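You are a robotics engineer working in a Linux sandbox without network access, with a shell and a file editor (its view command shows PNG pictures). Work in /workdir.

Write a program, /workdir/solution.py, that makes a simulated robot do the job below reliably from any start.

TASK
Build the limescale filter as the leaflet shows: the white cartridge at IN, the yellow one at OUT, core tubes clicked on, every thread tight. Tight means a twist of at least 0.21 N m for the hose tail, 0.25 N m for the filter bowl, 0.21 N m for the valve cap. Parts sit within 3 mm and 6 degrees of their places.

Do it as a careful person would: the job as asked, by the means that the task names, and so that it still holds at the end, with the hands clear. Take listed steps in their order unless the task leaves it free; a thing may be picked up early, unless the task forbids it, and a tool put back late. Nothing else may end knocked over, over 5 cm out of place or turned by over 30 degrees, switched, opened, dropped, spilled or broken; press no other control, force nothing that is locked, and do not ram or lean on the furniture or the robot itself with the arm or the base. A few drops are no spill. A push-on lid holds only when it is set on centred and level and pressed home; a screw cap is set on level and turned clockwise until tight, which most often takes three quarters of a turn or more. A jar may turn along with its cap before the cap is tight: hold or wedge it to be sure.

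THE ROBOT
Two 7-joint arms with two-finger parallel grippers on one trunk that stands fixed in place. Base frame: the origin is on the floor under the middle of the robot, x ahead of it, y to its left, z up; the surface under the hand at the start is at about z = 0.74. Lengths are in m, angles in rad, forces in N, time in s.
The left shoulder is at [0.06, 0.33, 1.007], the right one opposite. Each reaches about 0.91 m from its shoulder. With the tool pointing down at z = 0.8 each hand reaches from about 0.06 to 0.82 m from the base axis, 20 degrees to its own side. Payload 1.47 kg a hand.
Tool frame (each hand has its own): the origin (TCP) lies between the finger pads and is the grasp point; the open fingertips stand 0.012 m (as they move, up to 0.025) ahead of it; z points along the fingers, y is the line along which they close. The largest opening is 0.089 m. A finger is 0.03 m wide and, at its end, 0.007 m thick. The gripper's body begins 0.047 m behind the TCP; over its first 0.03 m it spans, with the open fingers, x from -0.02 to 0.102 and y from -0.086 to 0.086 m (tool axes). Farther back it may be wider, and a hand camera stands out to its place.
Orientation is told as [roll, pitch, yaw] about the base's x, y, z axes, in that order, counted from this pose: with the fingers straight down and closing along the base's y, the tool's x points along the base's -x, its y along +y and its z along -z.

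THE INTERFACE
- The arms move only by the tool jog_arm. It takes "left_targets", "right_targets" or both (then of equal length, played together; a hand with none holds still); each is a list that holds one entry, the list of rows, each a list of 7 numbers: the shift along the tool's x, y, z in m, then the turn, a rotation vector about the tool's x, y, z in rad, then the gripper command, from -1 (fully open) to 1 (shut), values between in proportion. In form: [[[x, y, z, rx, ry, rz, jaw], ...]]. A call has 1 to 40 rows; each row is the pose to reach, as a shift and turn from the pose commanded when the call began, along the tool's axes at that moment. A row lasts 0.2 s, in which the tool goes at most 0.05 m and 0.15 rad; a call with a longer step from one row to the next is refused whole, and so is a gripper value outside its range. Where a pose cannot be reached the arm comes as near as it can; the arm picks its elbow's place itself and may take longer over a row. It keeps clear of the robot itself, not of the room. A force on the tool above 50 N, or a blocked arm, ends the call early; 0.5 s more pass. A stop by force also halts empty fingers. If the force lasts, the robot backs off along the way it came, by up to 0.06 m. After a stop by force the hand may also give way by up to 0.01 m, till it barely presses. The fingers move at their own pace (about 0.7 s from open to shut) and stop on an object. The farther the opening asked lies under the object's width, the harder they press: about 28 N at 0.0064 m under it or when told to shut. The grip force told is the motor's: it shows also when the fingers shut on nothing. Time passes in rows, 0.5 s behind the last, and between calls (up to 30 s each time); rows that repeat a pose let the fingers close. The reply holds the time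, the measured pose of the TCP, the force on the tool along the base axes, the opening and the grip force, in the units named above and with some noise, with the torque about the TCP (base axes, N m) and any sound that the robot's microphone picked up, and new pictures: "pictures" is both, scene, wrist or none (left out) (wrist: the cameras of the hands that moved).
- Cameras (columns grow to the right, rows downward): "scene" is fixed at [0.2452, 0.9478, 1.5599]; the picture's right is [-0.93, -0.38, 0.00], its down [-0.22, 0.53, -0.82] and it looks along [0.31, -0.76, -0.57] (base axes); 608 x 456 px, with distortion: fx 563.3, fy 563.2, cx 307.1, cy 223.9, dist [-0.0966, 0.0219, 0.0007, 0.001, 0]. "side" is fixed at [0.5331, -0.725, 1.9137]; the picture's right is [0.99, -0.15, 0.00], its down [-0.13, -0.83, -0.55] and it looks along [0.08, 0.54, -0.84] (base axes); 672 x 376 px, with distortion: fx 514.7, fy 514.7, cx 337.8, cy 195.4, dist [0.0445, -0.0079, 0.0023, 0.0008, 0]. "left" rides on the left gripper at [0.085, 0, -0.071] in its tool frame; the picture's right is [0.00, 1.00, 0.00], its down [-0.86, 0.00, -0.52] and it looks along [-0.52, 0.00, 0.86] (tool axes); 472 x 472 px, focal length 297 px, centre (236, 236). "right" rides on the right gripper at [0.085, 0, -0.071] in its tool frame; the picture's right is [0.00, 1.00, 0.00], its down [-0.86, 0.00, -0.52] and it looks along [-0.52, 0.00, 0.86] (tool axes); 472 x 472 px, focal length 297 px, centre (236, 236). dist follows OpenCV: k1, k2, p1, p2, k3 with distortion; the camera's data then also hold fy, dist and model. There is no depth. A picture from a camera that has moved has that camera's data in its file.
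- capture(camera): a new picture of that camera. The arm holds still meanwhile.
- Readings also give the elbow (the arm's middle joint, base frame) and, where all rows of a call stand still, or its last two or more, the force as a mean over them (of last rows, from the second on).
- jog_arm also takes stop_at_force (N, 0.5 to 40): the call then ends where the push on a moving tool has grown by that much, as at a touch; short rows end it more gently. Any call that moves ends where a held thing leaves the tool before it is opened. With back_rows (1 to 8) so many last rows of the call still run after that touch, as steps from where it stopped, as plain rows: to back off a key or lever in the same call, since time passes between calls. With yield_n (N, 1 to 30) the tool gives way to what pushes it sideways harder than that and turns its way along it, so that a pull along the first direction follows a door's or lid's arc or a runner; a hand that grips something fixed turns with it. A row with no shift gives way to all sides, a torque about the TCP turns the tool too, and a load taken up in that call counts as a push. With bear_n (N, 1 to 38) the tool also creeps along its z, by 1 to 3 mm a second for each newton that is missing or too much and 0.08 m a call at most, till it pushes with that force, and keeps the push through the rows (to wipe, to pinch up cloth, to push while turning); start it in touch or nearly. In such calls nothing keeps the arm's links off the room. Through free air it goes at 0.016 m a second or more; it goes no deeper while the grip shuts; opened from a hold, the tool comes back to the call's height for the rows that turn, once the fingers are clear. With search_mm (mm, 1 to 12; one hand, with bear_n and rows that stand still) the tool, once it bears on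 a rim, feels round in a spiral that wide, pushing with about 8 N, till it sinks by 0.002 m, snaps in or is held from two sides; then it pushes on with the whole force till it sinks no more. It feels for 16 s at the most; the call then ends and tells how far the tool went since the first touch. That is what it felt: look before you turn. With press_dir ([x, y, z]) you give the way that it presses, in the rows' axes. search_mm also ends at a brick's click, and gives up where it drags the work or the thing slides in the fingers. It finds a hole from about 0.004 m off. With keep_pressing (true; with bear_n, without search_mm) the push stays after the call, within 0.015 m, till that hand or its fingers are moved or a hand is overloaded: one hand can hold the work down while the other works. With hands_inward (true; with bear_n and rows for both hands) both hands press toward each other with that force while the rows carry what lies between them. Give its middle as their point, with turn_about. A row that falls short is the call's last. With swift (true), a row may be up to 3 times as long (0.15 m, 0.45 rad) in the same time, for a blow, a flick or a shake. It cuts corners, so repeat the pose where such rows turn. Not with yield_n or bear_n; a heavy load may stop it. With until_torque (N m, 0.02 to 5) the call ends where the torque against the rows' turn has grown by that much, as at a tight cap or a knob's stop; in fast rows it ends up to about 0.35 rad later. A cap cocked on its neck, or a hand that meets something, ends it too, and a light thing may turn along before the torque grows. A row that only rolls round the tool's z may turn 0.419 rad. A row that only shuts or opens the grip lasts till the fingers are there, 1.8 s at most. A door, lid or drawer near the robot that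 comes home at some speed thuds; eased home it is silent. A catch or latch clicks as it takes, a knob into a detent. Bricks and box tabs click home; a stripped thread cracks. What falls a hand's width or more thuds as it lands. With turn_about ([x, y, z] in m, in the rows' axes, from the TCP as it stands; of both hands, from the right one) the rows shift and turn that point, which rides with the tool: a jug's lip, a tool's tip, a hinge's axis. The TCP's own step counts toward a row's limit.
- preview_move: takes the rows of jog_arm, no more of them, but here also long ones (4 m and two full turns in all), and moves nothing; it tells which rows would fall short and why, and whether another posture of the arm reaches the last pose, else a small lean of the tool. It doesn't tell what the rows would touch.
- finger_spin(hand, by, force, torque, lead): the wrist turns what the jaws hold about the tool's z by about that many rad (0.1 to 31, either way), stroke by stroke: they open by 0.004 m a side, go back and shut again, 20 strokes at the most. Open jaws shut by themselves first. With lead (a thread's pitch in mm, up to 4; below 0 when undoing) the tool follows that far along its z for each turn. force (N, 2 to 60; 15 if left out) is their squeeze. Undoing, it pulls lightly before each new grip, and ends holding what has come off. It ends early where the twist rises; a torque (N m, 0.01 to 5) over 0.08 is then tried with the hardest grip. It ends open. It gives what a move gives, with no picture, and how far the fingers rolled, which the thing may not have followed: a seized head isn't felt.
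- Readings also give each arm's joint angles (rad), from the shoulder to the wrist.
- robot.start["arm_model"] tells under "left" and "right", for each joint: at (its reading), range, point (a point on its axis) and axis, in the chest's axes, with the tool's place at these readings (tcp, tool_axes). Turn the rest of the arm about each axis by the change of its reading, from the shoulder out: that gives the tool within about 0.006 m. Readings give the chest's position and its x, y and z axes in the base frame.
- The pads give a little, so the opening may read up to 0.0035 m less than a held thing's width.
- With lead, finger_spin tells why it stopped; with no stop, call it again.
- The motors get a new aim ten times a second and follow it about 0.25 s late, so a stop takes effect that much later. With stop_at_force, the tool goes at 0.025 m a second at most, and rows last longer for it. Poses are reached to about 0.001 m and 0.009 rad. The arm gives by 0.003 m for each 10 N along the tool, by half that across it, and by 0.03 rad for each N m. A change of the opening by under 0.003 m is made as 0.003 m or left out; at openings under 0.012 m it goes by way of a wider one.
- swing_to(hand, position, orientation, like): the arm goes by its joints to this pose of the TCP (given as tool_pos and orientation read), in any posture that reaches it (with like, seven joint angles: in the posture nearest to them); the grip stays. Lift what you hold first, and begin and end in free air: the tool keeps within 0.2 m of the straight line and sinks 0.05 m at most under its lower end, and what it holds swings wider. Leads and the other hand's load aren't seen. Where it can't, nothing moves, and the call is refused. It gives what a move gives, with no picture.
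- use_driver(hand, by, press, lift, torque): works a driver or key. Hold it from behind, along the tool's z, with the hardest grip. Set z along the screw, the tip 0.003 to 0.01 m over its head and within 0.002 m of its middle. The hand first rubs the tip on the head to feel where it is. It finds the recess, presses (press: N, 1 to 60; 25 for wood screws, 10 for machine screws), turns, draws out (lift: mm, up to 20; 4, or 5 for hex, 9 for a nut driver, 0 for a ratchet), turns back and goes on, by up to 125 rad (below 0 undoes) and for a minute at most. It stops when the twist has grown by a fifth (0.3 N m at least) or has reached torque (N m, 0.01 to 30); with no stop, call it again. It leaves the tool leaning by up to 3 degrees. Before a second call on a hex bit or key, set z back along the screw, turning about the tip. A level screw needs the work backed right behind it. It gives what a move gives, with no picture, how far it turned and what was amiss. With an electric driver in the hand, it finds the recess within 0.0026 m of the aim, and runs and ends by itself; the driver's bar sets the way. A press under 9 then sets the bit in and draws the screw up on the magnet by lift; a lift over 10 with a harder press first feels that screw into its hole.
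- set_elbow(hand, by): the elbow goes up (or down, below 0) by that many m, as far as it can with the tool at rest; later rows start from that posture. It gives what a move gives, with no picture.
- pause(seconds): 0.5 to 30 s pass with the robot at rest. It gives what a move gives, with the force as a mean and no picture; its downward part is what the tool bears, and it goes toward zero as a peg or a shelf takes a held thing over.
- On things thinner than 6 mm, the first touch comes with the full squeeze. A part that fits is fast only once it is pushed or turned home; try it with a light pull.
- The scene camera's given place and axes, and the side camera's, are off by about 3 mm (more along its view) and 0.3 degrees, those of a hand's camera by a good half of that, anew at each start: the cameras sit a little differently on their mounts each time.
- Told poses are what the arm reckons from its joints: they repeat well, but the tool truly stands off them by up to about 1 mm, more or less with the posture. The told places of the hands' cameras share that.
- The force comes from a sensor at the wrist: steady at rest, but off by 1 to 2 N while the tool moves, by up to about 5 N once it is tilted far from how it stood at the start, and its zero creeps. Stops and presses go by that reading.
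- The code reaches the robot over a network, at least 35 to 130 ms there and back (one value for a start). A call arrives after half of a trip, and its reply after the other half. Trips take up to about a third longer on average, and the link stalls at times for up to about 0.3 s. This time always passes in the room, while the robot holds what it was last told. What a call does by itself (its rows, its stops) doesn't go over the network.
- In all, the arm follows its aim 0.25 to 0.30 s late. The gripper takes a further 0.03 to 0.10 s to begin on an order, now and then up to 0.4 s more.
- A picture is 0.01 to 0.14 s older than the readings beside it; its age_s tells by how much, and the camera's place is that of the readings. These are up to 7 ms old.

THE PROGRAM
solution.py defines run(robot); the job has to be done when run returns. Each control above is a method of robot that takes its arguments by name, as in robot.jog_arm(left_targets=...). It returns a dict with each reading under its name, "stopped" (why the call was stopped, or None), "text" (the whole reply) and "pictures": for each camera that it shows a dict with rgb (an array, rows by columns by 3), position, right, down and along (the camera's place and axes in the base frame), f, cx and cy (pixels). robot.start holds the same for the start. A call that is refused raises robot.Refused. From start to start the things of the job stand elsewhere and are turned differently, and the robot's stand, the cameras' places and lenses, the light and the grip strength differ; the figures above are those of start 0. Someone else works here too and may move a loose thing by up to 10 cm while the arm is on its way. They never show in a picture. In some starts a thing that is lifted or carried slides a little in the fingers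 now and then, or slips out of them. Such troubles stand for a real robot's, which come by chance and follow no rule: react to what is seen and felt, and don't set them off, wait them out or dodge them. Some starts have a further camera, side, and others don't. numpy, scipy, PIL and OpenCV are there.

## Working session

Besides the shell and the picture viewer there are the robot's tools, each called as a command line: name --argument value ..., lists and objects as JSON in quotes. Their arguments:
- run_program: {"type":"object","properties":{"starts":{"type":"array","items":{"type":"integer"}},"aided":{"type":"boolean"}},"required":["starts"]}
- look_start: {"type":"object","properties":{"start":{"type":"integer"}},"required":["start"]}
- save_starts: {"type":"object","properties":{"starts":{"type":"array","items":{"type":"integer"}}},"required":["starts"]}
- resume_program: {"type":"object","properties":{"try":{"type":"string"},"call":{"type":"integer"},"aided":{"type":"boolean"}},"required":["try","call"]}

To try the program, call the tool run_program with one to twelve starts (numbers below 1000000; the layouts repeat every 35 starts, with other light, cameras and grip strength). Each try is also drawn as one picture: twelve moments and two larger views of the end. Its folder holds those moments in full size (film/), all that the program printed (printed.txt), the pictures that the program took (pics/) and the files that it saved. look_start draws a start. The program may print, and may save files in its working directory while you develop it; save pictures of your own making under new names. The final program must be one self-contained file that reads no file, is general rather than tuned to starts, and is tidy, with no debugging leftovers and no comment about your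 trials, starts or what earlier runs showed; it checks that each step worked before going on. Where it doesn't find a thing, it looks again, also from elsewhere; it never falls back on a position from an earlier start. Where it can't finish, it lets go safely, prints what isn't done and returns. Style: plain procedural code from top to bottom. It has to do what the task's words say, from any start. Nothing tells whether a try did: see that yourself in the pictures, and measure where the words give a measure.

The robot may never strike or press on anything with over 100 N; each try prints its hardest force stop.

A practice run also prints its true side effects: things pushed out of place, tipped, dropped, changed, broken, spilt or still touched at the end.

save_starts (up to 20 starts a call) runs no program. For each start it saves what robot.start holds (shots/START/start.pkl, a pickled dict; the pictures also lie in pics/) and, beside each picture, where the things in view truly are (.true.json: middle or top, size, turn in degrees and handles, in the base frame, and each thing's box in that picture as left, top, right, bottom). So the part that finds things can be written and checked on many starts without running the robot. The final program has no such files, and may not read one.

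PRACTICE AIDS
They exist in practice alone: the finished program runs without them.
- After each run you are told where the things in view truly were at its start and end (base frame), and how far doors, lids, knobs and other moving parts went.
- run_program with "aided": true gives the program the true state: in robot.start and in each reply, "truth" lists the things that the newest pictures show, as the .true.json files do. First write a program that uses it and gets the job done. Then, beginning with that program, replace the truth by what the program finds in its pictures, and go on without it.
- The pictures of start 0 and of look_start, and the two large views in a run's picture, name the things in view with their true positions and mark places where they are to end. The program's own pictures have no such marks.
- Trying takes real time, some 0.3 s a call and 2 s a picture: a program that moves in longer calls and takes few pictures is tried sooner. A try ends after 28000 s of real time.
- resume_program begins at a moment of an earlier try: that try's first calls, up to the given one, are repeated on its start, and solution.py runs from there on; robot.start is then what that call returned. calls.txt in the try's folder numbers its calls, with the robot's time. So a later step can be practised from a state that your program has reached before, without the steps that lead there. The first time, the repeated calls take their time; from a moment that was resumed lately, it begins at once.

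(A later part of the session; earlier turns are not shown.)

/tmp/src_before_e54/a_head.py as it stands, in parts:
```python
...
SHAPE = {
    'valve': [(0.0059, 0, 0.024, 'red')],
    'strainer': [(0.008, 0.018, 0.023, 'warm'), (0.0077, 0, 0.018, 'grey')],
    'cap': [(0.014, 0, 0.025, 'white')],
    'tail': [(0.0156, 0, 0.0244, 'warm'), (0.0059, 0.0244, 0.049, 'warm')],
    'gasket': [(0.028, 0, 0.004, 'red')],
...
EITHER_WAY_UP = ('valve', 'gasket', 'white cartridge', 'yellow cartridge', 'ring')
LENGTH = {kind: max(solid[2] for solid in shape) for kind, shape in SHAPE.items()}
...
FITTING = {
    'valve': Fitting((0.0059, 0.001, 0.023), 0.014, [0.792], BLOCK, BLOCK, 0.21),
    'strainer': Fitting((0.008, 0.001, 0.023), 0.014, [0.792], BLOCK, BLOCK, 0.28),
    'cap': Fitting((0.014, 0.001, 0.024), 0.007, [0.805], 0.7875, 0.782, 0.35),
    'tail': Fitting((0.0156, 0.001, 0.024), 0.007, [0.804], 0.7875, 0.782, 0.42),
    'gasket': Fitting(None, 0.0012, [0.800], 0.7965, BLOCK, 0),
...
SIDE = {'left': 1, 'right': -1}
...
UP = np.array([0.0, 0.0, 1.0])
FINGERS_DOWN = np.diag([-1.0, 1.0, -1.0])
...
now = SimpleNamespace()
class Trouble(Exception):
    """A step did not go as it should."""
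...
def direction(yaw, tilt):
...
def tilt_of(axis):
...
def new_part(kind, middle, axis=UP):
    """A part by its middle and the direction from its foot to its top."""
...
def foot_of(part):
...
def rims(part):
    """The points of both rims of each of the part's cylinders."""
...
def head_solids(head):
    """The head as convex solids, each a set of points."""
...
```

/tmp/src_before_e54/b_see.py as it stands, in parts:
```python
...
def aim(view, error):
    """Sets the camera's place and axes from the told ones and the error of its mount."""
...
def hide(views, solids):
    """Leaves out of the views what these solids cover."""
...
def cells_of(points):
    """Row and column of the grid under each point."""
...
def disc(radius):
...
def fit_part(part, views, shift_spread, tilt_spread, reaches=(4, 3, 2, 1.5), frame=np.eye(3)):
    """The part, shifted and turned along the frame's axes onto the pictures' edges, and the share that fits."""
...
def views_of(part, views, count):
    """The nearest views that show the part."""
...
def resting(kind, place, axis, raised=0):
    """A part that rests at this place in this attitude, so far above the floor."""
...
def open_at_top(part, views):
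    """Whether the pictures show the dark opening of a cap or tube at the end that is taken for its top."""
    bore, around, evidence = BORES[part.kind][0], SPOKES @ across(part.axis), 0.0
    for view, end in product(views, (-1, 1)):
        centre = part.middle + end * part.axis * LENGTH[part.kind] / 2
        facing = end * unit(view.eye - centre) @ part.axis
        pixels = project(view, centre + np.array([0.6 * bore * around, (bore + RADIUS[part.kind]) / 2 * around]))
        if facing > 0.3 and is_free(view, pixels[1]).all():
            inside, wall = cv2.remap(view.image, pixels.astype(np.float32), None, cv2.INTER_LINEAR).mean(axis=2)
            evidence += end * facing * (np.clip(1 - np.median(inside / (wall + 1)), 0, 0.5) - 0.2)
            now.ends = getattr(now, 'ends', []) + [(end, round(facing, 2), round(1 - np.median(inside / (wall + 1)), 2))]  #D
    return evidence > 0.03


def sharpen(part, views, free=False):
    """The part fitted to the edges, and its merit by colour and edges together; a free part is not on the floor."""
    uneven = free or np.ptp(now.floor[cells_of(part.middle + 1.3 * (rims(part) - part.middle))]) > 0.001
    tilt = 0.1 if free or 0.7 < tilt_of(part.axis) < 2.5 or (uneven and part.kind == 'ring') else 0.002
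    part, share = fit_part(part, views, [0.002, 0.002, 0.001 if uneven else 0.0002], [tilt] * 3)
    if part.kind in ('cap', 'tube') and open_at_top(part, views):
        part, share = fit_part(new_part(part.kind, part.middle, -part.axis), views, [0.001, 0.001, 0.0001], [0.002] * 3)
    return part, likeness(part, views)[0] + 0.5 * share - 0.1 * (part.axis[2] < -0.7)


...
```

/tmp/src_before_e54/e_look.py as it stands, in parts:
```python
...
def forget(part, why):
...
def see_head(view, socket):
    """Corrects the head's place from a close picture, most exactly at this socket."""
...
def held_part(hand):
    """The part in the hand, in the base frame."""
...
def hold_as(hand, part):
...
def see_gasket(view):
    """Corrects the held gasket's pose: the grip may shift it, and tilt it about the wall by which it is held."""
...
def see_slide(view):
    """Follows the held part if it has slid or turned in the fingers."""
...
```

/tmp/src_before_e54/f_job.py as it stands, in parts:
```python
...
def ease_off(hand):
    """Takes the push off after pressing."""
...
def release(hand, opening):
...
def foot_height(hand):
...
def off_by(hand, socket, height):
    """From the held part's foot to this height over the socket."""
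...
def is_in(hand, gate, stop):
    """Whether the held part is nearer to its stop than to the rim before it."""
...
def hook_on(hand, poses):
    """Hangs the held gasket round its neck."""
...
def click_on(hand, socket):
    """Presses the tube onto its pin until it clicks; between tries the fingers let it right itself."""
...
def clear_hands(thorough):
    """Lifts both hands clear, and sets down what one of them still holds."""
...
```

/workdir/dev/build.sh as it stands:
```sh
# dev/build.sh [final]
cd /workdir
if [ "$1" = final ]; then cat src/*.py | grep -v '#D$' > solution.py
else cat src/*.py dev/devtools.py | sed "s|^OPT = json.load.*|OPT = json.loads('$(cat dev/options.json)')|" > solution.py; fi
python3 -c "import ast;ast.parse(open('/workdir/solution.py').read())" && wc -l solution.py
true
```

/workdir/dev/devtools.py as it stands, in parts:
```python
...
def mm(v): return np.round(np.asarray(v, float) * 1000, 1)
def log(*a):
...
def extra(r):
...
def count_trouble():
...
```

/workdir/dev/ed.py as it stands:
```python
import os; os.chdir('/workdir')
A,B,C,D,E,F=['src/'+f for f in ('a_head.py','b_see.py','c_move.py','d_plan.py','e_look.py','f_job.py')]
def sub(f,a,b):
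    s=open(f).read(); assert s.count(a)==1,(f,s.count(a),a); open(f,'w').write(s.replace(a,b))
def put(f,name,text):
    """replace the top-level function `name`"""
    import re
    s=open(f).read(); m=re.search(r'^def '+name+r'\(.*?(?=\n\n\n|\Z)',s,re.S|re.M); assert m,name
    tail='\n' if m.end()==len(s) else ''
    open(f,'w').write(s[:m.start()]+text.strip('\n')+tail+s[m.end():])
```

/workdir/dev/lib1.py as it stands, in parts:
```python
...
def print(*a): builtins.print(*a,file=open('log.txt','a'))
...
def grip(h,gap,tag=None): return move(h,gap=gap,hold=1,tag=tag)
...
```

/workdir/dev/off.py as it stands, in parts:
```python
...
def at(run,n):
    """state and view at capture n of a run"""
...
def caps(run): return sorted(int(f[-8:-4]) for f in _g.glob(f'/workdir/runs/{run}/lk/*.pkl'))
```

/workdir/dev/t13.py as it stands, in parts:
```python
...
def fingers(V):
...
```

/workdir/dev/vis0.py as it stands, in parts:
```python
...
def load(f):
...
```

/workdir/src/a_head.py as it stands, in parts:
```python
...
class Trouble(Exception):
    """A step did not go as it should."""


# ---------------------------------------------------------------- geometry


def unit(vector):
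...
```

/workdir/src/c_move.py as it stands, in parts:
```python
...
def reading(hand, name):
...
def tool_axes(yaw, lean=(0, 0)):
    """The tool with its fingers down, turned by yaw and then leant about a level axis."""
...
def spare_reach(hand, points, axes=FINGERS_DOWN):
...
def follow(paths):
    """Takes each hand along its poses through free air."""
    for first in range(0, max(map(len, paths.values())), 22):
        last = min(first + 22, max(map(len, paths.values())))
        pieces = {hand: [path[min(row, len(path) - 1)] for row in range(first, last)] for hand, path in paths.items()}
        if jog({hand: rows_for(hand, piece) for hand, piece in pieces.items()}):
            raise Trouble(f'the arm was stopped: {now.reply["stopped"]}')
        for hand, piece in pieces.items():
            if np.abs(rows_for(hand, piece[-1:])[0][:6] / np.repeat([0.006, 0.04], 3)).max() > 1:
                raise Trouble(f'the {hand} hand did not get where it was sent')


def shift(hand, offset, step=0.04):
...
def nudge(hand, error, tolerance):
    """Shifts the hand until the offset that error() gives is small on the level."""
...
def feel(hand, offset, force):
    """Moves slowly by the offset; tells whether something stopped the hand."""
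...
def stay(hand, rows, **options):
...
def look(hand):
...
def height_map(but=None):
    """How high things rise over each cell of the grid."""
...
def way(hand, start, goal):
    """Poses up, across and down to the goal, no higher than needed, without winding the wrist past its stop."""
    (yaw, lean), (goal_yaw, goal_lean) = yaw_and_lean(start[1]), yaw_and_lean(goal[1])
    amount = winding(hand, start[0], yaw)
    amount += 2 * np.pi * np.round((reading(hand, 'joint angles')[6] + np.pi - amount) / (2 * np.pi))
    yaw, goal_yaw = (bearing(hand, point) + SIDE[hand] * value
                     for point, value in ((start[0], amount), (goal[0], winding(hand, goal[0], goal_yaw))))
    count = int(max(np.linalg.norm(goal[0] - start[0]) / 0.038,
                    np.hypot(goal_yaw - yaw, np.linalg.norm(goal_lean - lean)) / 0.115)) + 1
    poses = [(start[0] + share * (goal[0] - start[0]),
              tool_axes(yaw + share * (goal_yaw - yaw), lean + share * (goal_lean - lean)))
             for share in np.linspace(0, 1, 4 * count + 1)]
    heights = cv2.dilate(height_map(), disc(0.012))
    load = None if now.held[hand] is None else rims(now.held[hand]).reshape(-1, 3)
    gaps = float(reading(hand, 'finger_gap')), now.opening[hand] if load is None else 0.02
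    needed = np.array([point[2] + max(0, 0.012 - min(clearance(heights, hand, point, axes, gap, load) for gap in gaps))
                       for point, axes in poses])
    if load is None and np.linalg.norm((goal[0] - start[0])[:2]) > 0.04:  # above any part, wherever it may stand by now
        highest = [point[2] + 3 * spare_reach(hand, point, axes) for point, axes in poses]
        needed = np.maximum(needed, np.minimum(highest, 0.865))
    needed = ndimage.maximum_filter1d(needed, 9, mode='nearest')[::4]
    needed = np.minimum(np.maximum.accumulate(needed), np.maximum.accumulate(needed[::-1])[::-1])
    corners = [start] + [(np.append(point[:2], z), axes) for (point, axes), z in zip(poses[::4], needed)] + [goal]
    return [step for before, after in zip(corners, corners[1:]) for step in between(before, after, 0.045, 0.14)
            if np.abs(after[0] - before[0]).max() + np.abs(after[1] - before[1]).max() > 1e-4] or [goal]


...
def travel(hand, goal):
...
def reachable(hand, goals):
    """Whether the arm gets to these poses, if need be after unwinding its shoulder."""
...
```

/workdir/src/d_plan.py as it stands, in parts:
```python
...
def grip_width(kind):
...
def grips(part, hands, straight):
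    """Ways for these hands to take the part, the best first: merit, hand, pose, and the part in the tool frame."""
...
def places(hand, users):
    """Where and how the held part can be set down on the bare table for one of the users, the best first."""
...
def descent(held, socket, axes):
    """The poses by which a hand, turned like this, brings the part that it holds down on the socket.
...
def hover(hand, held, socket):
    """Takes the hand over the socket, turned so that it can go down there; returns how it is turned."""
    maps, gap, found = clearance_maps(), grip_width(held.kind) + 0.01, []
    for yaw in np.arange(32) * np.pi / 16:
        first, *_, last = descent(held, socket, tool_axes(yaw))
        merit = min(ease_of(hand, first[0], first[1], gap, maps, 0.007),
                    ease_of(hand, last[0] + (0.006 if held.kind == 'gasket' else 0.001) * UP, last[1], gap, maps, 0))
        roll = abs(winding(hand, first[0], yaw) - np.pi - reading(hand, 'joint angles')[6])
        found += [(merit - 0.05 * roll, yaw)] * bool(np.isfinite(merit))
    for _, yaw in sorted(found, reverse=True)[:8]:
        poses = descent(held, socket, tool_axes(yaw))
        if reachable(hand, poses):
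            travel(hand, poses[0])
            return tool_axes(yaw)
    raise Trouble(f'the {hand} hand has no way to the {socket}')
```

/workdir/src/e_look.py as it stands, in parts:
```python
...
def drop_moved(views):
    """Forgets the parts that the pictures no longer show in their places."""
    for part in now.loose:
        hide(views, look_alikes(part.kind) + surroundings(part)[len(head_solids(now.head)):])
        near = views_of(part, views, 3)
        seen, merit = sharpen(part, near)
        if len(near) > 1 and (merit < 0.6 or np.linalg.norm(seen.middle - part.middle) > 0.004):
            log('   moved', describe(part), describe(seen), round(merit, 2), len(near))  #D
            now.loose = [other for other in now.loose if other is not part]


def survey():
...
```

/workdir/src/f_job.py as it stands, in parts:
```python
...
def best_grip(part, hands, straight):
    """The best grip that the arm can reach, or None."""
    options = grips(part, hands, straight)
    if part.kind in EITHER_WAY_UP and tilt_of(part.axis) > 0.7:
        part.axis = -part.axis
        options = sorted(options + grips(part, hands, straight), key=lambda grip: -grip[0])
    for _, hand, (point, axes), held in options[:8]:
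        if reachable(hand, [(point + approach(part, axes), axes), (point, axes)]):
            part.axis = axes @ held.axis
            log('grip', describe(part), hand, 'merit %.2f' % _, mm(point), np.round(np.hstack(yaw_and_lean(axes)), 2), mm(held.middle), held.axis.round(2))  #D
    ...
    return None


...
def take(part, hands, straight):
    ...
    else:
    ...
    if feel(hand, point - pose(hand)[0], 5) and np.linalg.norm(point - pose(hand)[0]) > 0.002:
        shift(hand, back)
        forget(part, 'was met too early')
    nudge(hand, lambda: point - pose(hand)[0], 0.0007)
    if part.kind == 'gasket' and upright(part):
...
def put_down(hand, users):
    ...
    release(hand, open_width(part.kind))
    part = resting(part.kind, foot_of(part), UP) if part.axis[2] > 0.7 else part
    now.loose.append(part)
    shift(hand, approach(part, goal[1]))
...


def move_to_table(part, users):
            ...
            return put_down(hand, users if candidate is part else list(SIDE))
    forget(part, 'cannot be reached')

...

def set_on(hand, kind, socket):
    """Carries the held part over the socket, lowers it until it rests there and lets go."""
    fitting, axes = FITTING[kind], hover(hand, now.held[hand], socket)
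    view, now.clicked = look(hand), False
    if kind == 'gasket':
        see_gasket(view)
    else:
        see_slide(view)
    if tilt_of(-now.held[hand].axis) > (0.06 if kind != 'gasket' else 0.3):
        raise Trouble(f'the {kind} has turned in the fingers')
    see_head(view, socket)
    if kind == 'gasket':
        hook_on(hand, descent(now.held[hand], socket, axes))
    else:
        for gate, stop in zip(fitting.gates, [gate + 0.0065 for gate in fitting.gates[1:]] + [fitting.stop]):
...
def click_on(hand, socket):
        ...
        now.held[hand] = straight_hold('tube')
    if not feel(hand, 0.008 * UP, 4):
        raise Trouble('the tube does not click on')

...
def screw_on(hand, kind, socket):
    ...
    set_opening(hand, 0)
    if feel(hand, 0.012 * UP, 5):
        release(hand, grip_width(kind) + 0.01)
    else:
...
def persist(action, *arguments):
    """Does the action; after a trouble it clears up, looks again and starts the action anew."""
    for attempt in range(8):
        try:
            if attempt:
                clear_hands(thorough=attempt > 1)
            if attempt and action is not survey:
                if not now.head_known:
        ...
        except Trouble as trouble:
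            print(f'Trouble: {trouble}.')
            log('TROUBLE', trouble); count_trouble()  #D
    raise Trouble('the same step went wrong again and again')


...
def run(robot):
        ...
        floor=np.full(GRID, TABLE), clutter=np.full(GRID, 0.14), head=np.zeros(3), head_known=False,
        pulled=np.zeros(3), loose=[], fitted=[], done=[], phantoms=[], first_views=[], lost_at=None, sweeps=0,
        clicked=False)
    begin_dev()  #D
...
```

```bash
cd /workdir/dev; cp -r ../src /tmp/src_before_e55; cat > e55.py <<'E'
from ed import *
sub(A,'''    """A step did not go as it should."""
''','''    """A step did not go as it should."""


class ArmTrouble(Trouble):
    """An arm did not go where it was sent."""
''')
sub(C,"raise Trouble(f'the arm was stopped","raise ArmTrouble(f'the arm was stopped")
sub(C,"raise Trouble(f'the {hand} hand did not get where","raise ArmTrouble(f'the {hand} hand did not get where")
sub(C,'''    if load is None and np.linalg.norm((goal[0] - start[0])[:2]) > 0.04:  # above any part, wherever it may stand by now
        highest = [point[2] + 3 * spare_reach(hand, point, axes) for point, axes in poses]
        needed = np.maximum(needed, np.minimum(highest, 0.865))
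''','''    if np.linalg.norm((goal[0] - start[0])[:2]) > 0.04:  # parts may have been moved, and a load may slide
        highest = [point[2] + 3 * spare_reach(hand, point, axes) - 0.005 for point, axes in poses]
        needed = np.maximum(needed, np.minimum(highest, 0.865 if load is None else needed + 0.015))
''')
sub(D,'''        poses = descent(held, socket, tool_axes(yaw))
        if reachable(hand, poses):
            travel(hand, poses[0])
''','''        (point, axes), *lower = descent(held, socket, tool_axes(yaw))
        point = point + np.clip(2 * spare_reach(hand, point, axes) - 0.02, 0, LENGTH[held.kind] / 7) * UP  # it may slide
        if reachable(hand, [(point, axes), *lower]):
            travel(hand, (point, axes))
''')
# blocked grips
sub(F,'''    for _, hand, (point, axes), held in options[:8]:
''','''    for blocked_point, blocked_axes in now.blocked:
        options = [grip for grip in options if np.linalg.norm(grip[2][0] - blocked_point) > 0.015
                   or np.abs(np.diag(grip[2][1].T @ blocked_axes)).min() < 0.92]
    for _, hand, (point, axes), held in options[:8]:
''')
sub(F,'''        shift(hand, back)
        forget(part, 'was met too early')
''','''        now.blocked.append((point, axes))
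        shift(hand, back)
        forget(part, 'was met too early')
''')
sub(F,'''    now.loose = [other for other in now.loose if other is not part]
    hold_as(hand, part)
''','''    now.loose, now.blocked = [other for other in now.loose if other is not part], []
    hold_as(hand, part)
''')
sub(F,'''    forget(part, 'cannot be reached')''','''    now.blocked = []
    forget(part, 'cannot be reached')''')
sub(F,'''        pulled=np.zeros(3), loose=[], fitted=[], done=[], phantoms=[], first_views=[], lost_at=None, sweeps=0,
        clicked=False)''','''        pulled=np.zeros(3), loose=[], fitted=[], done=[], phantoms=[], blocked=[], first_views=[], lost_at=None,
        sweeps=0, clicked=False)''')
sub(F,'''    part = resting(part.kind, foot_of(part), UP) if part.axis[2] > 0.7 else part
''','''    part = resting(part.kind, *((foot_of(part), UP) if part.axis[2] > 0.7 else (part.middle, part.axis * [1, 1, 0])))
''')
put(F,'enter','''
def holds_fast(hand):
    """Gives the held part a light pull; tells whether it resists, as on a thread that has caught."""
    shift(hand, 0.004 * UP)
    stay(hand, 2)
    log('   pull', reading(hand, 'contact_force'))  #D
    if reading(hand, 'contact_force')[2] > -3.5:
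        return False
    shift(hand, -0.004 * UP)
    return True


def enter(hand, socket, gate, stop):
    """Tries to get the held part past a rim: by sight, then by a steady push, then by feeling round."""
    nudge(hand, lambda: off_by(hand, socket, gate + 0.0035), 0.0003)
    for rows, search in (0, {}), (6, {}), (2, {'search_mm': 3}):
        if rows:
            stay(hand, rows, bear_n=8, **search)
            log('   search' if search else '   pushed', extra(now.reply)[:70], mm(off_by(hand, socket, stop)), reading(hand, 'contact_force'))  #D
            ease_off(hand)
        before = off_by(hand, socket, gate)  #D
        offset = off_by(hand, socket, stop - 0.003)
        feel(hand, min(offset[2], -0.001) * UP if rows else offset, 4)
        log('   lower', 'gate', gate, mm(before), mm(off_by(hand, socket, stop)), bool(now.reply['stopped']), reading(hand, 'contact_force'), reading(hand, 'torque'))  #D
        if is_in(hand, gate, stop):
            now.head = now.head - off_by(hand, socket, stop) * [0.7, 0.7, 0] * bool(search)  # a search drags the head
            return


def line_up(hand, socket, in_the_open):
    """Looks where the socket is and, while it hangs in the open, how the part sits in the fingers."""
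    view, kind = look(hand), now.held[hand].kind
    if in_the_open:
        see_gasket(view) if kind == 'gasket' else see_slide(view)
    if tilt_of(-now.held[hand].axis) > (0.3 if kind == 'gasket' else 0.06):
        raise Trouble(f'the {kind} has turned in the fingers')
    see_head(view, socket)


def lower_on(hand, kind, socket):
    """Lowers the held part past each rim in turn; after a miss it is drawn back and lined up anew."""
    gates = FITTING[kind].gates
    for gate, stop in zip(gates, [gate + 0.0065 for gate in gates[1:]] + [FITTING[kind].stop]):
        misses = 0
        while not is_in(hand, gate, stop):
            if misses or foot_height(hand) < gate + 0.002:
                if holds_fast(hand):
                    return
                shift(hand, max(gate + 0.008 - foot_height(hand), 0.002) * UP)
            if misses == 3:
                raise Trouble(f'the {kind} does not go on at the {socket}')
            line_up(hand, socket, gate == gates[0])
            enter(hand, socket, gate, stop)
            misses += 1
''')
put(F,'set_on','''
def set_on(hand, kind, socket):
    """Carries the held part over the socket, lowers it until it rests there and lets go."""
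    axes, now.clicked = hover(hand, now.held[hand], socket), False
    if kind == 'gasket':
        line_up(hand, socket, True)
        hook_on(hand, descent(now.held[hand], socket, axes))
    else:
        lower_on(hand, kind, socket)
    if kind == 'tube':
        click_on(hand, socket)
    release(hand, grip_width(kind) + 0.01)
    now.fitted.append((kind, socket))
''')
sub(F,"    if not feel(hand, 0.008 * UP, 4):\n","    if not holds_fast(hand):\n")
sub(F,'''    if feel(hand, 0.012 * UP, 5):
        release''','''    if holds_fast(hand):
        release''')
sub(F,'''    for attempt in range(8):
        try:
            if attempt:
                clear_hands(thorough=attempt > 1)
''','''    tangled = False
    for attempt in range(8):
        try:
            if attempt:
                clear_hands(thorough=tangled or attempt > 1)
''')
sub(F,'''            print(f'Trouble: {trouble}.')
            log('TROUBLE', trouble); count_trouble()  #D
''','''            print(f'Trouble: {trouble}.')
            tangled = isinstance(trouble, ArmTrouble)
            log('TROUBLE', trouble); count_trouble()  #D
''')
sub(B,'''        if facing > 0.3 and is_free''','''        if facing > max(0.3, 0.002 / bore) and is_free''')
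sub(B,'''(np.clip(1 - np.median(inside / (wall + 1)), 0, 0.5) - 0.2)
''','''(np.clip(1 - np.median(inside / (wall + 1)), 0, 2.5 * shade) - shade)
''')
sub(B,'''    for view, end in product(views, (-1, 1)):
        centre''','''    shade = 0.3 if part.kind == 'cap' else 0.2  # a closed end may be this much darker than its rim
    for view, end in product(views, (-1, 1)):
        centre''')
sub(B,'''    part, share = fit_part(part, views, [0.002, 0.002, 0.001 if uneven else 0.0002], [tilt] * 3)
''','''    pitch = 0.003 if not uneven and len(SHAPE[part.kind]) == 1 and abs(part.axis[2]) < 0.02 else tilt
    part, share = fit_part(part, views, [0.002, 0.002, 0.001 if uneven else 0.0002], [pitch, pitch, tilt])
''')
E
python3 e55.py && cd .. && sh dev/build.sh && awk 'length>120 && !/#D$/ {print FILENAME": "FNR}' src/*.py; ls dev/*.py | tr '\n' ' '
```

```text
2232 solution.py
src/d_plan.py: 187
dev/cls.py dev/colstat.py dev/colstat2.py dev/data.py dev/devtools.py dev/drops.py dev/e1.py dev/e2.py dev/e3.py dev/e4.py dev/e40.py dev/e41.py dev/e42.py dev/e43.py dev/e44.py dev/e45.py dev/e46.py dev/e47.py dev/e48.py dev/e49.py dev/e50.py dev/e51.py dev/e52.py dev/e53.py dev/e54.py dev/e55.py dev/ed.py dev/fit0.py dev/headfit.py dev/lib0.py dev/lib1.py dev/mont.py dev/off.py dev/p1.py dev/p2.py dev/p3.py dev/p4.py dev/partfit.py dev/sh.py dev/t1.py dev/t10.py dev/t11.py dev/t12.py dev/t13.py dev/t14.py dev/t15.py dev/t16.py dev/t17.py dev/t18.py dev/t2.py dev/t20.py dev/t21.py dev/t22.py dev/t23.py dev/t24.py dev/t25.py dev/t26.py dev/t27.py dev/t28.py dev/t29.py dev/t3.py dev/t30.py dev/t31.py dev/t32.py dev/t33.py dev/t34.py dev/t4.py dev/t40.py dev/t41.py dev/t42.py dev/t43.py dev/t44.py dev/t45.py dev/t46.py dev/t47.py dev/t47b.py dev/t48.py dev/t5.py dev/t6.py dev/t7.py dev/t8.py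 dev/t9.py dev/vis0.py 
```

```bash
cd /workdir/dev; for f in t40 t41 t42 t43 t44 t45 t46 t47 t47b; do echo "## $f"; head -c 700 $f.py; echo; done; cat data.py; nproc
```

```text
## t40
from off import *
import re,glob
ims=[]
for d in sorted(glob.glob('/workdir/runs/02[3-9]_*')):
    try: L=open(d+'/log.txt').read()
    except: continue
    run=d.split('/')[-1]
    for m in re.finditer(r'\[(\d+) \d+s r\d+\]    held \[',L):
        n=int(m.group(1))
        try: v=at(run,n)
        except Exception as e: print(run,n,'skip',e); continue
        v.free[:-22]=1
        part=held_part(v.hand); point,axes=pose(v.hand)
        old,sh=fit_part(part,[v],[0.0015,0.001,0.0001],[0.002]*3,frame=axes)
        side=np.sign(now.held[v.hand].middle[1]); pivot=part.middle-axes[:,1]*side*0.025
        res=[]
        for t in np.arange(-0.2,0.21,0.05):
            R=turn(axes[:,0]*t*side*-1)
 
## t41
from off import *
import re,glob
ims=[]
for d in sorted(glob.glob('/workdir/runs/02[2-9]_*')):
    try: L=open(d+'/log.txt').read()
    except: continue
    run=d.split('/')[-1]
    for m in re.finditer(r'\[(\d+) \d+s r\d+\]    slide \[',L):
        n=int(m.group(1))
        st=pickle.load(open(f'{d}/lk/{n:04d}.pkl','rb'))
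        if not any(h and h.kind=='gasket' for h in st['held'].values()): continue
        try: v=at(run,n)
        except Exception as e: print(run,n,'skip',e); continue
        v.free[:-22]=1
        part=held_part(v.hand); point,axes=pose(v.hand)
        old,sh=fit_part(part,[v],[0.0001,0.0001,0.0001],[0.001]*3,frame=axes)
        side=np.sign(now.held[v.hand].middle[1])
## t42
from off import *
import re,glob
from multiprocessing import Pool
def job(d):
    out=[]
    L=open(d+'/log.txt').read(); run=d.split('/')[-1]
    H=[(int(m.group(1)),float(m.group(2)),float(m.group(3))) for m in re.finditer(r'\[(\d+) \d+s r\d+\]    head (\S+) .* yaw (\S+)',L)]
    for i,(n,sh,yaw) in enumerate(H):
        jump=abs(yaw-H[i-1][2]) if i else 0
        if sh>0.55 and jump<0.015: continue
        v=at(run,n)
        parts = now.loose + [seated(*step) for step in now.fitted if step[0] != 'gasket']
        hide([v], solids_of(parts) + (solids_of([held_part(v.hand)]) if now.held[v.hand] else []))
        a,sa=fit_head(now.head,[v],0.002,(5,4,3,2,1.5)); b,sb=fit_head(now.head,[v],0.
## t43
from off import *
r='032_start298'
v=at(r,498); j=dict(now.reply); p0,a0=pose('left'); print(mm(p0),yaw_and_lean(a0),reading('left','joint angles'))
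v=at(r,505); p1,a1=pose('left'); print(mm(p1),yaw_and_lean(a1),reading('left','joint angles'))
now.reply=dict(j); now.reply['left_finger_gap']=0.052
start=(np.array([0.7173,0.3164,0.814+0.0764]),a0)
P=way('left',start,(p1,a1))
for p,a in P:
    foot=p+a@foot_of(now.held['left']); print(mm(foot),round(yaw_and_lean(a)[0],2), 'ring dist',mm(np.linalg.norm((foot-spot_of('IN neck',now.head))[:2])), 'tail',mm(np.linalg.norm((foot-spot_of('IN port',now.head))[:2])))
print([describe for describe in [(p.kind,mm(p.middle)) for p in now.loose]])

## t44
from off import *
import re
for r,n,tcp,yl in (('032_start289',257,[505.4,-170.1,777.8],None),('032_start289',277,[506.9,-170.8,776.4],None),('032_start296',217,[498.9,-203.2,778.5],None),('031_start250',225,[430.6,-73.8,768.],None)):
    v=at(r,n); hand=v.hand; p,axes=pose(hand); point=np.array(tcp)/1000
    part=min(now.loose,key=lambda q:np.linalg.norm(q.middle-point))
    L=open(f'/workdir/runs/{r}/log.txt').read()
    m=re.search(r'\[%d .*again .* -> tai\((.*?),(.*?),(.*?) '%n,L); d=np.array(m.groups(),float)/1000-part.middle
    maps=clearance_maps(part); gap=open_width('tail')
    print(r,n,'clearance planned',mm(clearance(maps[0],hand,point,axes,gap)),'after again',mm(clearance(maps[
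## t45
from off import *
ims=[]
for r,kind,sel in (('032_start294','cap',[156,160,164,178,182,192]),('032_start299','tube',[447,451,455,472,482,486,490,494,505,508,518,522,533,537,549,553,563,570])):
    for n in sel:
        v=at(r,n); p=min((q for q in now.loose if q.kind==kind),key=lambda q:np.linalg.norm(q.middle-v.eye))
        hide([v],[]); now.ends=[]
        q,share=fit_part(p,[v],[0.002,0.002,0.0002],[0.1]*3); flip=open_at_top(q,[v])
        print(r,n,v.hand,p.axis.round(2),now.ends,flip)
        im=crop(v,[q],220); 
        uv=project(v,rims(q)).reshape(-1,2); m=(uv.min(0)+uv.max(0))/2; h=(uv.max(0)-uv.min(0)).max()/2*1.5+4; z=110/h
        im=cv2.warpAffine(v.rgb,np.array([[-z,0,110+z*m[
## t46
from off import *
v=at('032_start299',482); tube=[q for q in now.loose if q.kind=='tube'][0]
print(mm(tube.middle),tube.axis.round(3), np.unique(now.floor[cells_of(tube.middle+box(np.linspace(-.05,.05,9),np.linspace(-.05,.05,9),[0]))]))
for z in (0.746,0.7469,0.747,0.7475,0.748):
  for yaw,t in ((-135,90),(45,90),(-135,86),(-135,94),(90,90),(0,90),(180,90)):
    tube.middle[2]=z; tube.axis=direction(np.radians(yaw),np.radians(t)); t0=time.time()
    G=grips(tube,list(SIDE),False)
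    print(z,yaw,t,' | '.join(f'{g[0]:.2f} {g[1][0]} slant {np.degrees(np.arctan2(g[3].axis[0],-g[3].axis[2])):.0f} lean {tilt_of(-g[2][1][:,2]):.2f}' for g in G[:4]),round(time.time()-t0,1))

## t47
from off import *
import re,glob,pickle
from multiprocessing import Pool
def job(d):
    out=[]; run=d.split('/')[-1]; s=int(run.split('start')[-1]); T=parts(s)
    for l in open(d+'/log.txt'):
        m=re.search(r'\[(\d+) .* again (\w+)\((.*?),(.*?),(\S+) t(\d+) y',l)
        if not m: continue
        n=int(m.group(1)); mid=np.array(m.groups()[2:5],float)/1000
        if int(m.group(6))<45 or int(m.group(6))>135: continue
        try: v=at(run,n)
        except Exception as e: continue
        c=[p for p in now.loose if np.linalg.norm(p.middle-mid)<0.0005]
        if not c: continue
        part=c[0]; t=[t for t in T if NM.get(t['kind'],t['kind'])==part.kind and np.linalg.norm(t['mid']-mi
## t47b
import pickle,numpy as np
R=pickle.load(open('/workdir/dev/t47.pkl','rb'))
for kind in sorted({r[2] for r in R}):
  for un in (False,True):
    S=[r for r in R if r[2]==kind and r[4] and r[3]==un]
    if not S: continue
    print(kind,'uneven' if un else 'even',len(S))
    for name in S[0][5]:
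        e=np.array([r[5][name][0]-r[4]['mid'] for r in S])*1000
        dt=np.array([np.degrees(np.arccos(abs(r[5][name][1][2])))-min(r[4]['tilt'],180-r[4]['tilt']) for r in S])
        print(f'   {name:6s} xy p50 {np.median(np.hypot(e[:,0],e[:,1])):.1f} p90 {np.percentile(np.hypot(e[:,0],e[:,1]),90):.1f} max {np.hypot(e[:,0],e[:,1]).max():.1f} | z mean {e[:,2].mean():.1f} p90 {np.percentile(abs(e[:,2]
import sys,glob,os; sys.path.insert(0,'/workdir'); 
import numpy as np, json
os.chdir('/workdir')
from truth_all import truth
KIND={'mesh strainer':'strainer','bowl gasket':'gasket','string cartridge':'white','crystal cartridge':'yellow','centring ring':'ring','bypass valve':'valve','hose tail':'tail','core tube':'tube','filter bowl':'bowl','filter head':'head'}
def parts(start):
    out=[]
    for t in truth(start%35):
        k=KIND[t['name']]; y=np.radians(t['yaw']); ti=np.radians(t['tilt'] if k!='ring' else 0)
        u=np.array([np.cos(y)*np.sin(ti),np.sin(y)*np.sin(ti),np.cos(ti)])
        out.append(dict(kind=k,mid=np.array(t['centre']),axis=u,base=np.array(t['centre'])-u*t['size'][2]/2,yaw=y,tilt=t['tilt']))
    return out
RUNS=sorted(glob.glob('/workdir/runs/00[56]_start*'))
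def startof(d): return int(d.split('start')[-1])
def wristpics(d): return sorted(f for f in glob.glob(d+'/pics/*.png') if f.endswith(('left.png','right.png')))
2
```

```bash
cd /workdir/dev; cat > t49.py <<'E'
from off import *
import re,glob
for r,kind,sel in (('032_start294','cap',[156,160,164,178,182,192]),('032_start299','tube',[447,451,455,472,482,486,490,494,505,508,518,522,533,537,549,553,563,570])):
    for n in sel:
        v=at(r,n); p=min((q for q in now.loose if q.kind==kind),key=lambda q:np.linalg.norm(q.middle-v.eye))
        hide([v],[]); now.ends=[]
        q,share=fit_part(p,[v],[0.002,0.002,0.0002],[0.1]*3); flip=open_at_top(q,[v])
        print(r,n,v.hand,p.axis.round(2),[(e,float(a),round(float(b),2)) for e,a,b in now.ends],flip)
# lying caps in surveys
for d in sorted(glob.glob('/workdir/runs/0[0-3]*')):
    s=int(d.split('start')[-1])
    if s%35 not in (14,23,28) or not glob.glob(d+'/lk/*.pkl'): continue
    run=d.split('/')[-1]; C=caps(run)
    try:
        V=[at(run,n) for n in C[:14]]; st=pickle.load(gzip.open(sorted(glob.glob(d+'/st/*.pkl'))[1])); vars(now).update(st)
        for v in V: aim(v,now.mount_error[v.hand])
        p=[q for q in now.loose if q.kind=='cap'][0]; hide(V,head_solids(now.head)); W=views_of(p,V,5)
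        for sg in (1,-1):
            now.ends=[]; f=open_at_top(new_part('cap',p.middle,sg*p.axis),W); print(run,p.axis.round(2)*sg,f,[(e,float(a),round(float(b),2)) for e,a,b in now.ends])
    except Exception as e: print(run,'skip',e)
E
python3 t49.py
```

```text
032_start294 156 right [-1.   -0.01  0.04] [(1, 0.83, 0.18)] False
032_start294 160 left [ 0.99 -0.   -0.15] [(1, 0.76, 0.76)] True
032_start294 164 right [-1.   -0.    0.07] [(1, 0.8, 0.17)] False
032_start294 178 left [1.   0.02 0.  ] [(1, 0.83, 0.83)] True
032_start294 182 right [-0.99 -0.03 -0.12] [(1, 0.76, 0.12)] False
032_start294 192 right [0. 0. 1.] [(1, 0.98, -0.01)] False
032_start299 447 right [ 0.01 -1.    0.01] [] False
032_start299 451 left [-0.01  1.    0.02] [] False
032_start299 455 right [ 0.01 -1.    0.02] [] False
032_start299 472 left [ 0.01 -1.   -0.  ] [] False
032_start299 482 left [-0.7  -0.71 -0.  ] [] False
032_start299 486 left [-0.71 -0.71  0.  ] [] False
032_start299 490 left [0.71 0.71 0.01] [] False
032_start299 494 left [-0.71 -0.71  0.  ] [] False
032_start299 505 left [0.71 0.71 0.  ] [] False
032_start299 508 left [-0.7  -0.71  0.07] [] False
032_start299 518 left [-0.71 -0.71 -0.  ] [] False
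032_start299 522 left [-0.7  -0.7   0.08] [] False
032_start299 533 left [0.71 0.71 0.  ] [] False
032_start299 537 left [-0.7  -0.71  0.08] [] False
032_start299 549 left [0.71 0.71 0.  ] [] False
032_start299 553 left [-0.71 -0.7   0.08] [] False
032_start299 563 left [-0.7  -0.71 -0.01] [] False
032_start299 570 left [-0.7  -0.71 -0.03] [(1, 0.68, 0.04)] False
019_start93 [-0.98  0.18  0.11] False [(-1, 0.49, 0.91), (1, 0.47, 0.01), (-1, 0.53, 0.57), (-1, 0.66, 0.84)]
019_start93 [ 0.98 -0.18 -0.11] True [(1, 0.49, 0.91), (-1, 0.47, 0.01), (1, 0.53, 0.57), (1, 0.66, 0.84)]
022_start93 [-0.97  0.24  0.02] False [(-1, 0.57, 0.86), (1, 0.39, 0.04), (-1, 0.62, 0.85), (-1, 0.73, 0.89)]
022_start93 [ 0.97 -0.24 -0.02] True [(1, 0.57, 0.86), (-1, 0.39, 0.04), (1, 0.62, 0.85), (1, 0.73, 0.89)]
023_start93 [-0.97  0.24  0.01] False [(-1, 0.59, 0.87), (1, 0.37, 0.12), (-1, 0.63, 0.79), (-1, 0.74, 0.85)]
023_start93 [ 0.97 -0.24 -0.01] True [(1, 0.59, 0.87), (-1, 0.37, 0.12), (1, 0.63, 0.79), (1, 0.74, 0.85)]
024_start98 [-0.99 -0.13 -0.01] False [(-1, 0.45, 0.69), (-1, 0.51, 0.76), (-1, 0.66, 0.66), (-1, 0.72, 0.71)]
024_start98 [0.99 0.13 0.01] True [(1, 0.45, 0.69), (1, 0.51, 0.76), (1, 0.66, 0.66), (1, 0.72, 0.71)]
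027_start189 [-1.    0.01  0.04] False [(-1, 0.41, 0.86), (-1, 0.64, 0.89), (-1, 0.71, 0.86)]
027_start189 [ 1.   -0.01 -0.04] True [(1, 0.41, 0.86), (1, 0.64, 0.89), (1, 0.71, 0.86)]
030_start224 [-1.   -0.03  0.05] False [(-1, 0.41, 0.8), (-1, 0.49, 0.55), (-1, 0.63, 0.78), (-1, 0.69, 0.77)]
030_start224 [ 1.    0.03 -0.05] True [(1, 0.41, 0.8), (1, 0.49, 0.55), (1, 0.63, 0.78), (1, 0.69, 0.77)]
032_start294 [-1.   -0.01  0.04] False [(-1, 0.41, 0.6), (-1, 0.52, 0.84), (-1, 0.65, 0.73), (-1, 0.71, 0.86)]
032_start294 [ 1.    0.01 -0.04] True [(1, 0.41, 0.6), (1, 0.52, 0.84), (1, 0.65, 0.73), (1, 0.71, 0.86)]
```

```bash
cd /workdir/dev; sed -i 's|\* UP  # it may slide|* UP|' ../src/d_plan.py; python3 - <<'E'
from ed import *
sub(D,'''    """Takes the hand over the socket, turned so that it can go down there; returns how it is turned."""
''','''    """Takes the hand over the socket, turned so that it can go down there; returns how it is turned.

    As far as the arm's reach allows, it stays higher by as much as the part may have slid in the fingers.
    """
''')
E
cat > t50.py <<'E'
from off import *
import sys
rng=np.random.default_rng(int(sys.argv[1]))
def load_state(f): vars(now).update(pickle.load(gzip.open(f)))
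def fake_pose(hand,point,axes):
    now.reply=dict(now.reply); now.reply[f'{hand}_tool_pos']=point; now.reply[f'{hand}_orientation']=Rotation.from_matrix(axes@FINGERS_DOWN).as_euler('xyz')
runs=sorted(_g.glob('/workdir/runs/032_*'))
for trial in range(int(sys.argv[2])):
    d=runs[rng.integers(len(runs))]; S=sorted(_g.glob(d+'/st/*.pkl'))[2:]; load_state(S[rng.integers(len(S))])
    kind=rng.choice(sys.argv[3].split(',')); 
    H=height_map()
    for _ in range(200):
        p=resting(kind,[rng.uniform(0.42,0.74),rng.uniform(-0.3,0.35)],direction(rng.uniform(0,6.3),np.pi/2) if rng.random()<0.85 else -UP)
        pts=p.middle+1.2*(rims(p)-p.middle); 
        if (cv2.dilate(H,disc(0.012))[cells_of(pts)]<0.748).all() and now.area[cells_of(p.middle)] and np.ptp(now.floor[cells_of(pts)])<0.001: break
    now.loose=now.loose+[p]; out=[]; t0=time.time(); start=f'{kind} {mm(p.middle)[:2]} ax {p.axis.round(1)}'
    users=[rng.choice(list(SIDE))]
    for step in range(5):
        if tilt_of(p.axis)<0.06 or (kind in EITHER_WAY_UP and tilt_of(-p.axis)<0.06): out.append('UP'); break
        G=grips(p,list(SIDE),False)
        if kind in EITHER_WAY_UP:
            p.axis=-p.axis; G=sorted(G+grips(p,list(SIDE),False),key=lambda g:-g[0])
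        if not G: out.append('NOGRIP'); break
        m,hand,(point,axes),held=G[0]; now.loose=[q for q in now.loose if q is not p]; now.held={h:None for h in SIDE}; now.held[hand]=held; fake_pose(hand,point+0.05*UP,axes)
        Q=places(hand,users)
        if not Q: out.append('NOPLACE'); break
        fake_pose(hand,*Q[0]); p=held_part(hand); now.held[hand]=None
        lean=tilt_of(p.axis)
        p=resting(kind,*((foot_of(p),UP) if p.axis[2]>0.7 else (p.middle,p.axis*[1,1,0]))); now.loose.append(p)
        out.append(f'{hand[0]} m{m:.1f} lean{tilt_of(-axes[:,2]):.2f}->{tilt_of(-Q[0][1][:,2]):.2f} t{np.degrees(lean):.0f} at {mm(p.middle)[:2].round()}')
    print(start,'|',' | '.join(out),f'{time.time()-t0:.0f}s',flush=True)
E
(timeout 500 python3 t50.py 1 30 tube > /tmp/a.txt &  timeout 500 python3 t50.py 2 36 "white cartridge,bowl,tail,valve,strainer,cap" > /tmp/b.txt; wait); cat /tmp/a.txt /tmp/b.txt
```

```text
Traceback (most recent call last):
Traceback (most recent call last):
  File "/workdir/dev/t50.py", line 7, in <module>
    runs=sorted(_g.glob('/workdir/runs/032_*'))
                ^^
  File "/workdir/dev/t50.py", line 7, in <module>
    runs=sorted(_g.glob('/workdir/runs/032_*'))
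                ^^
NameError: name '_g' is not defined
NameError: name '_g' is not defined
```

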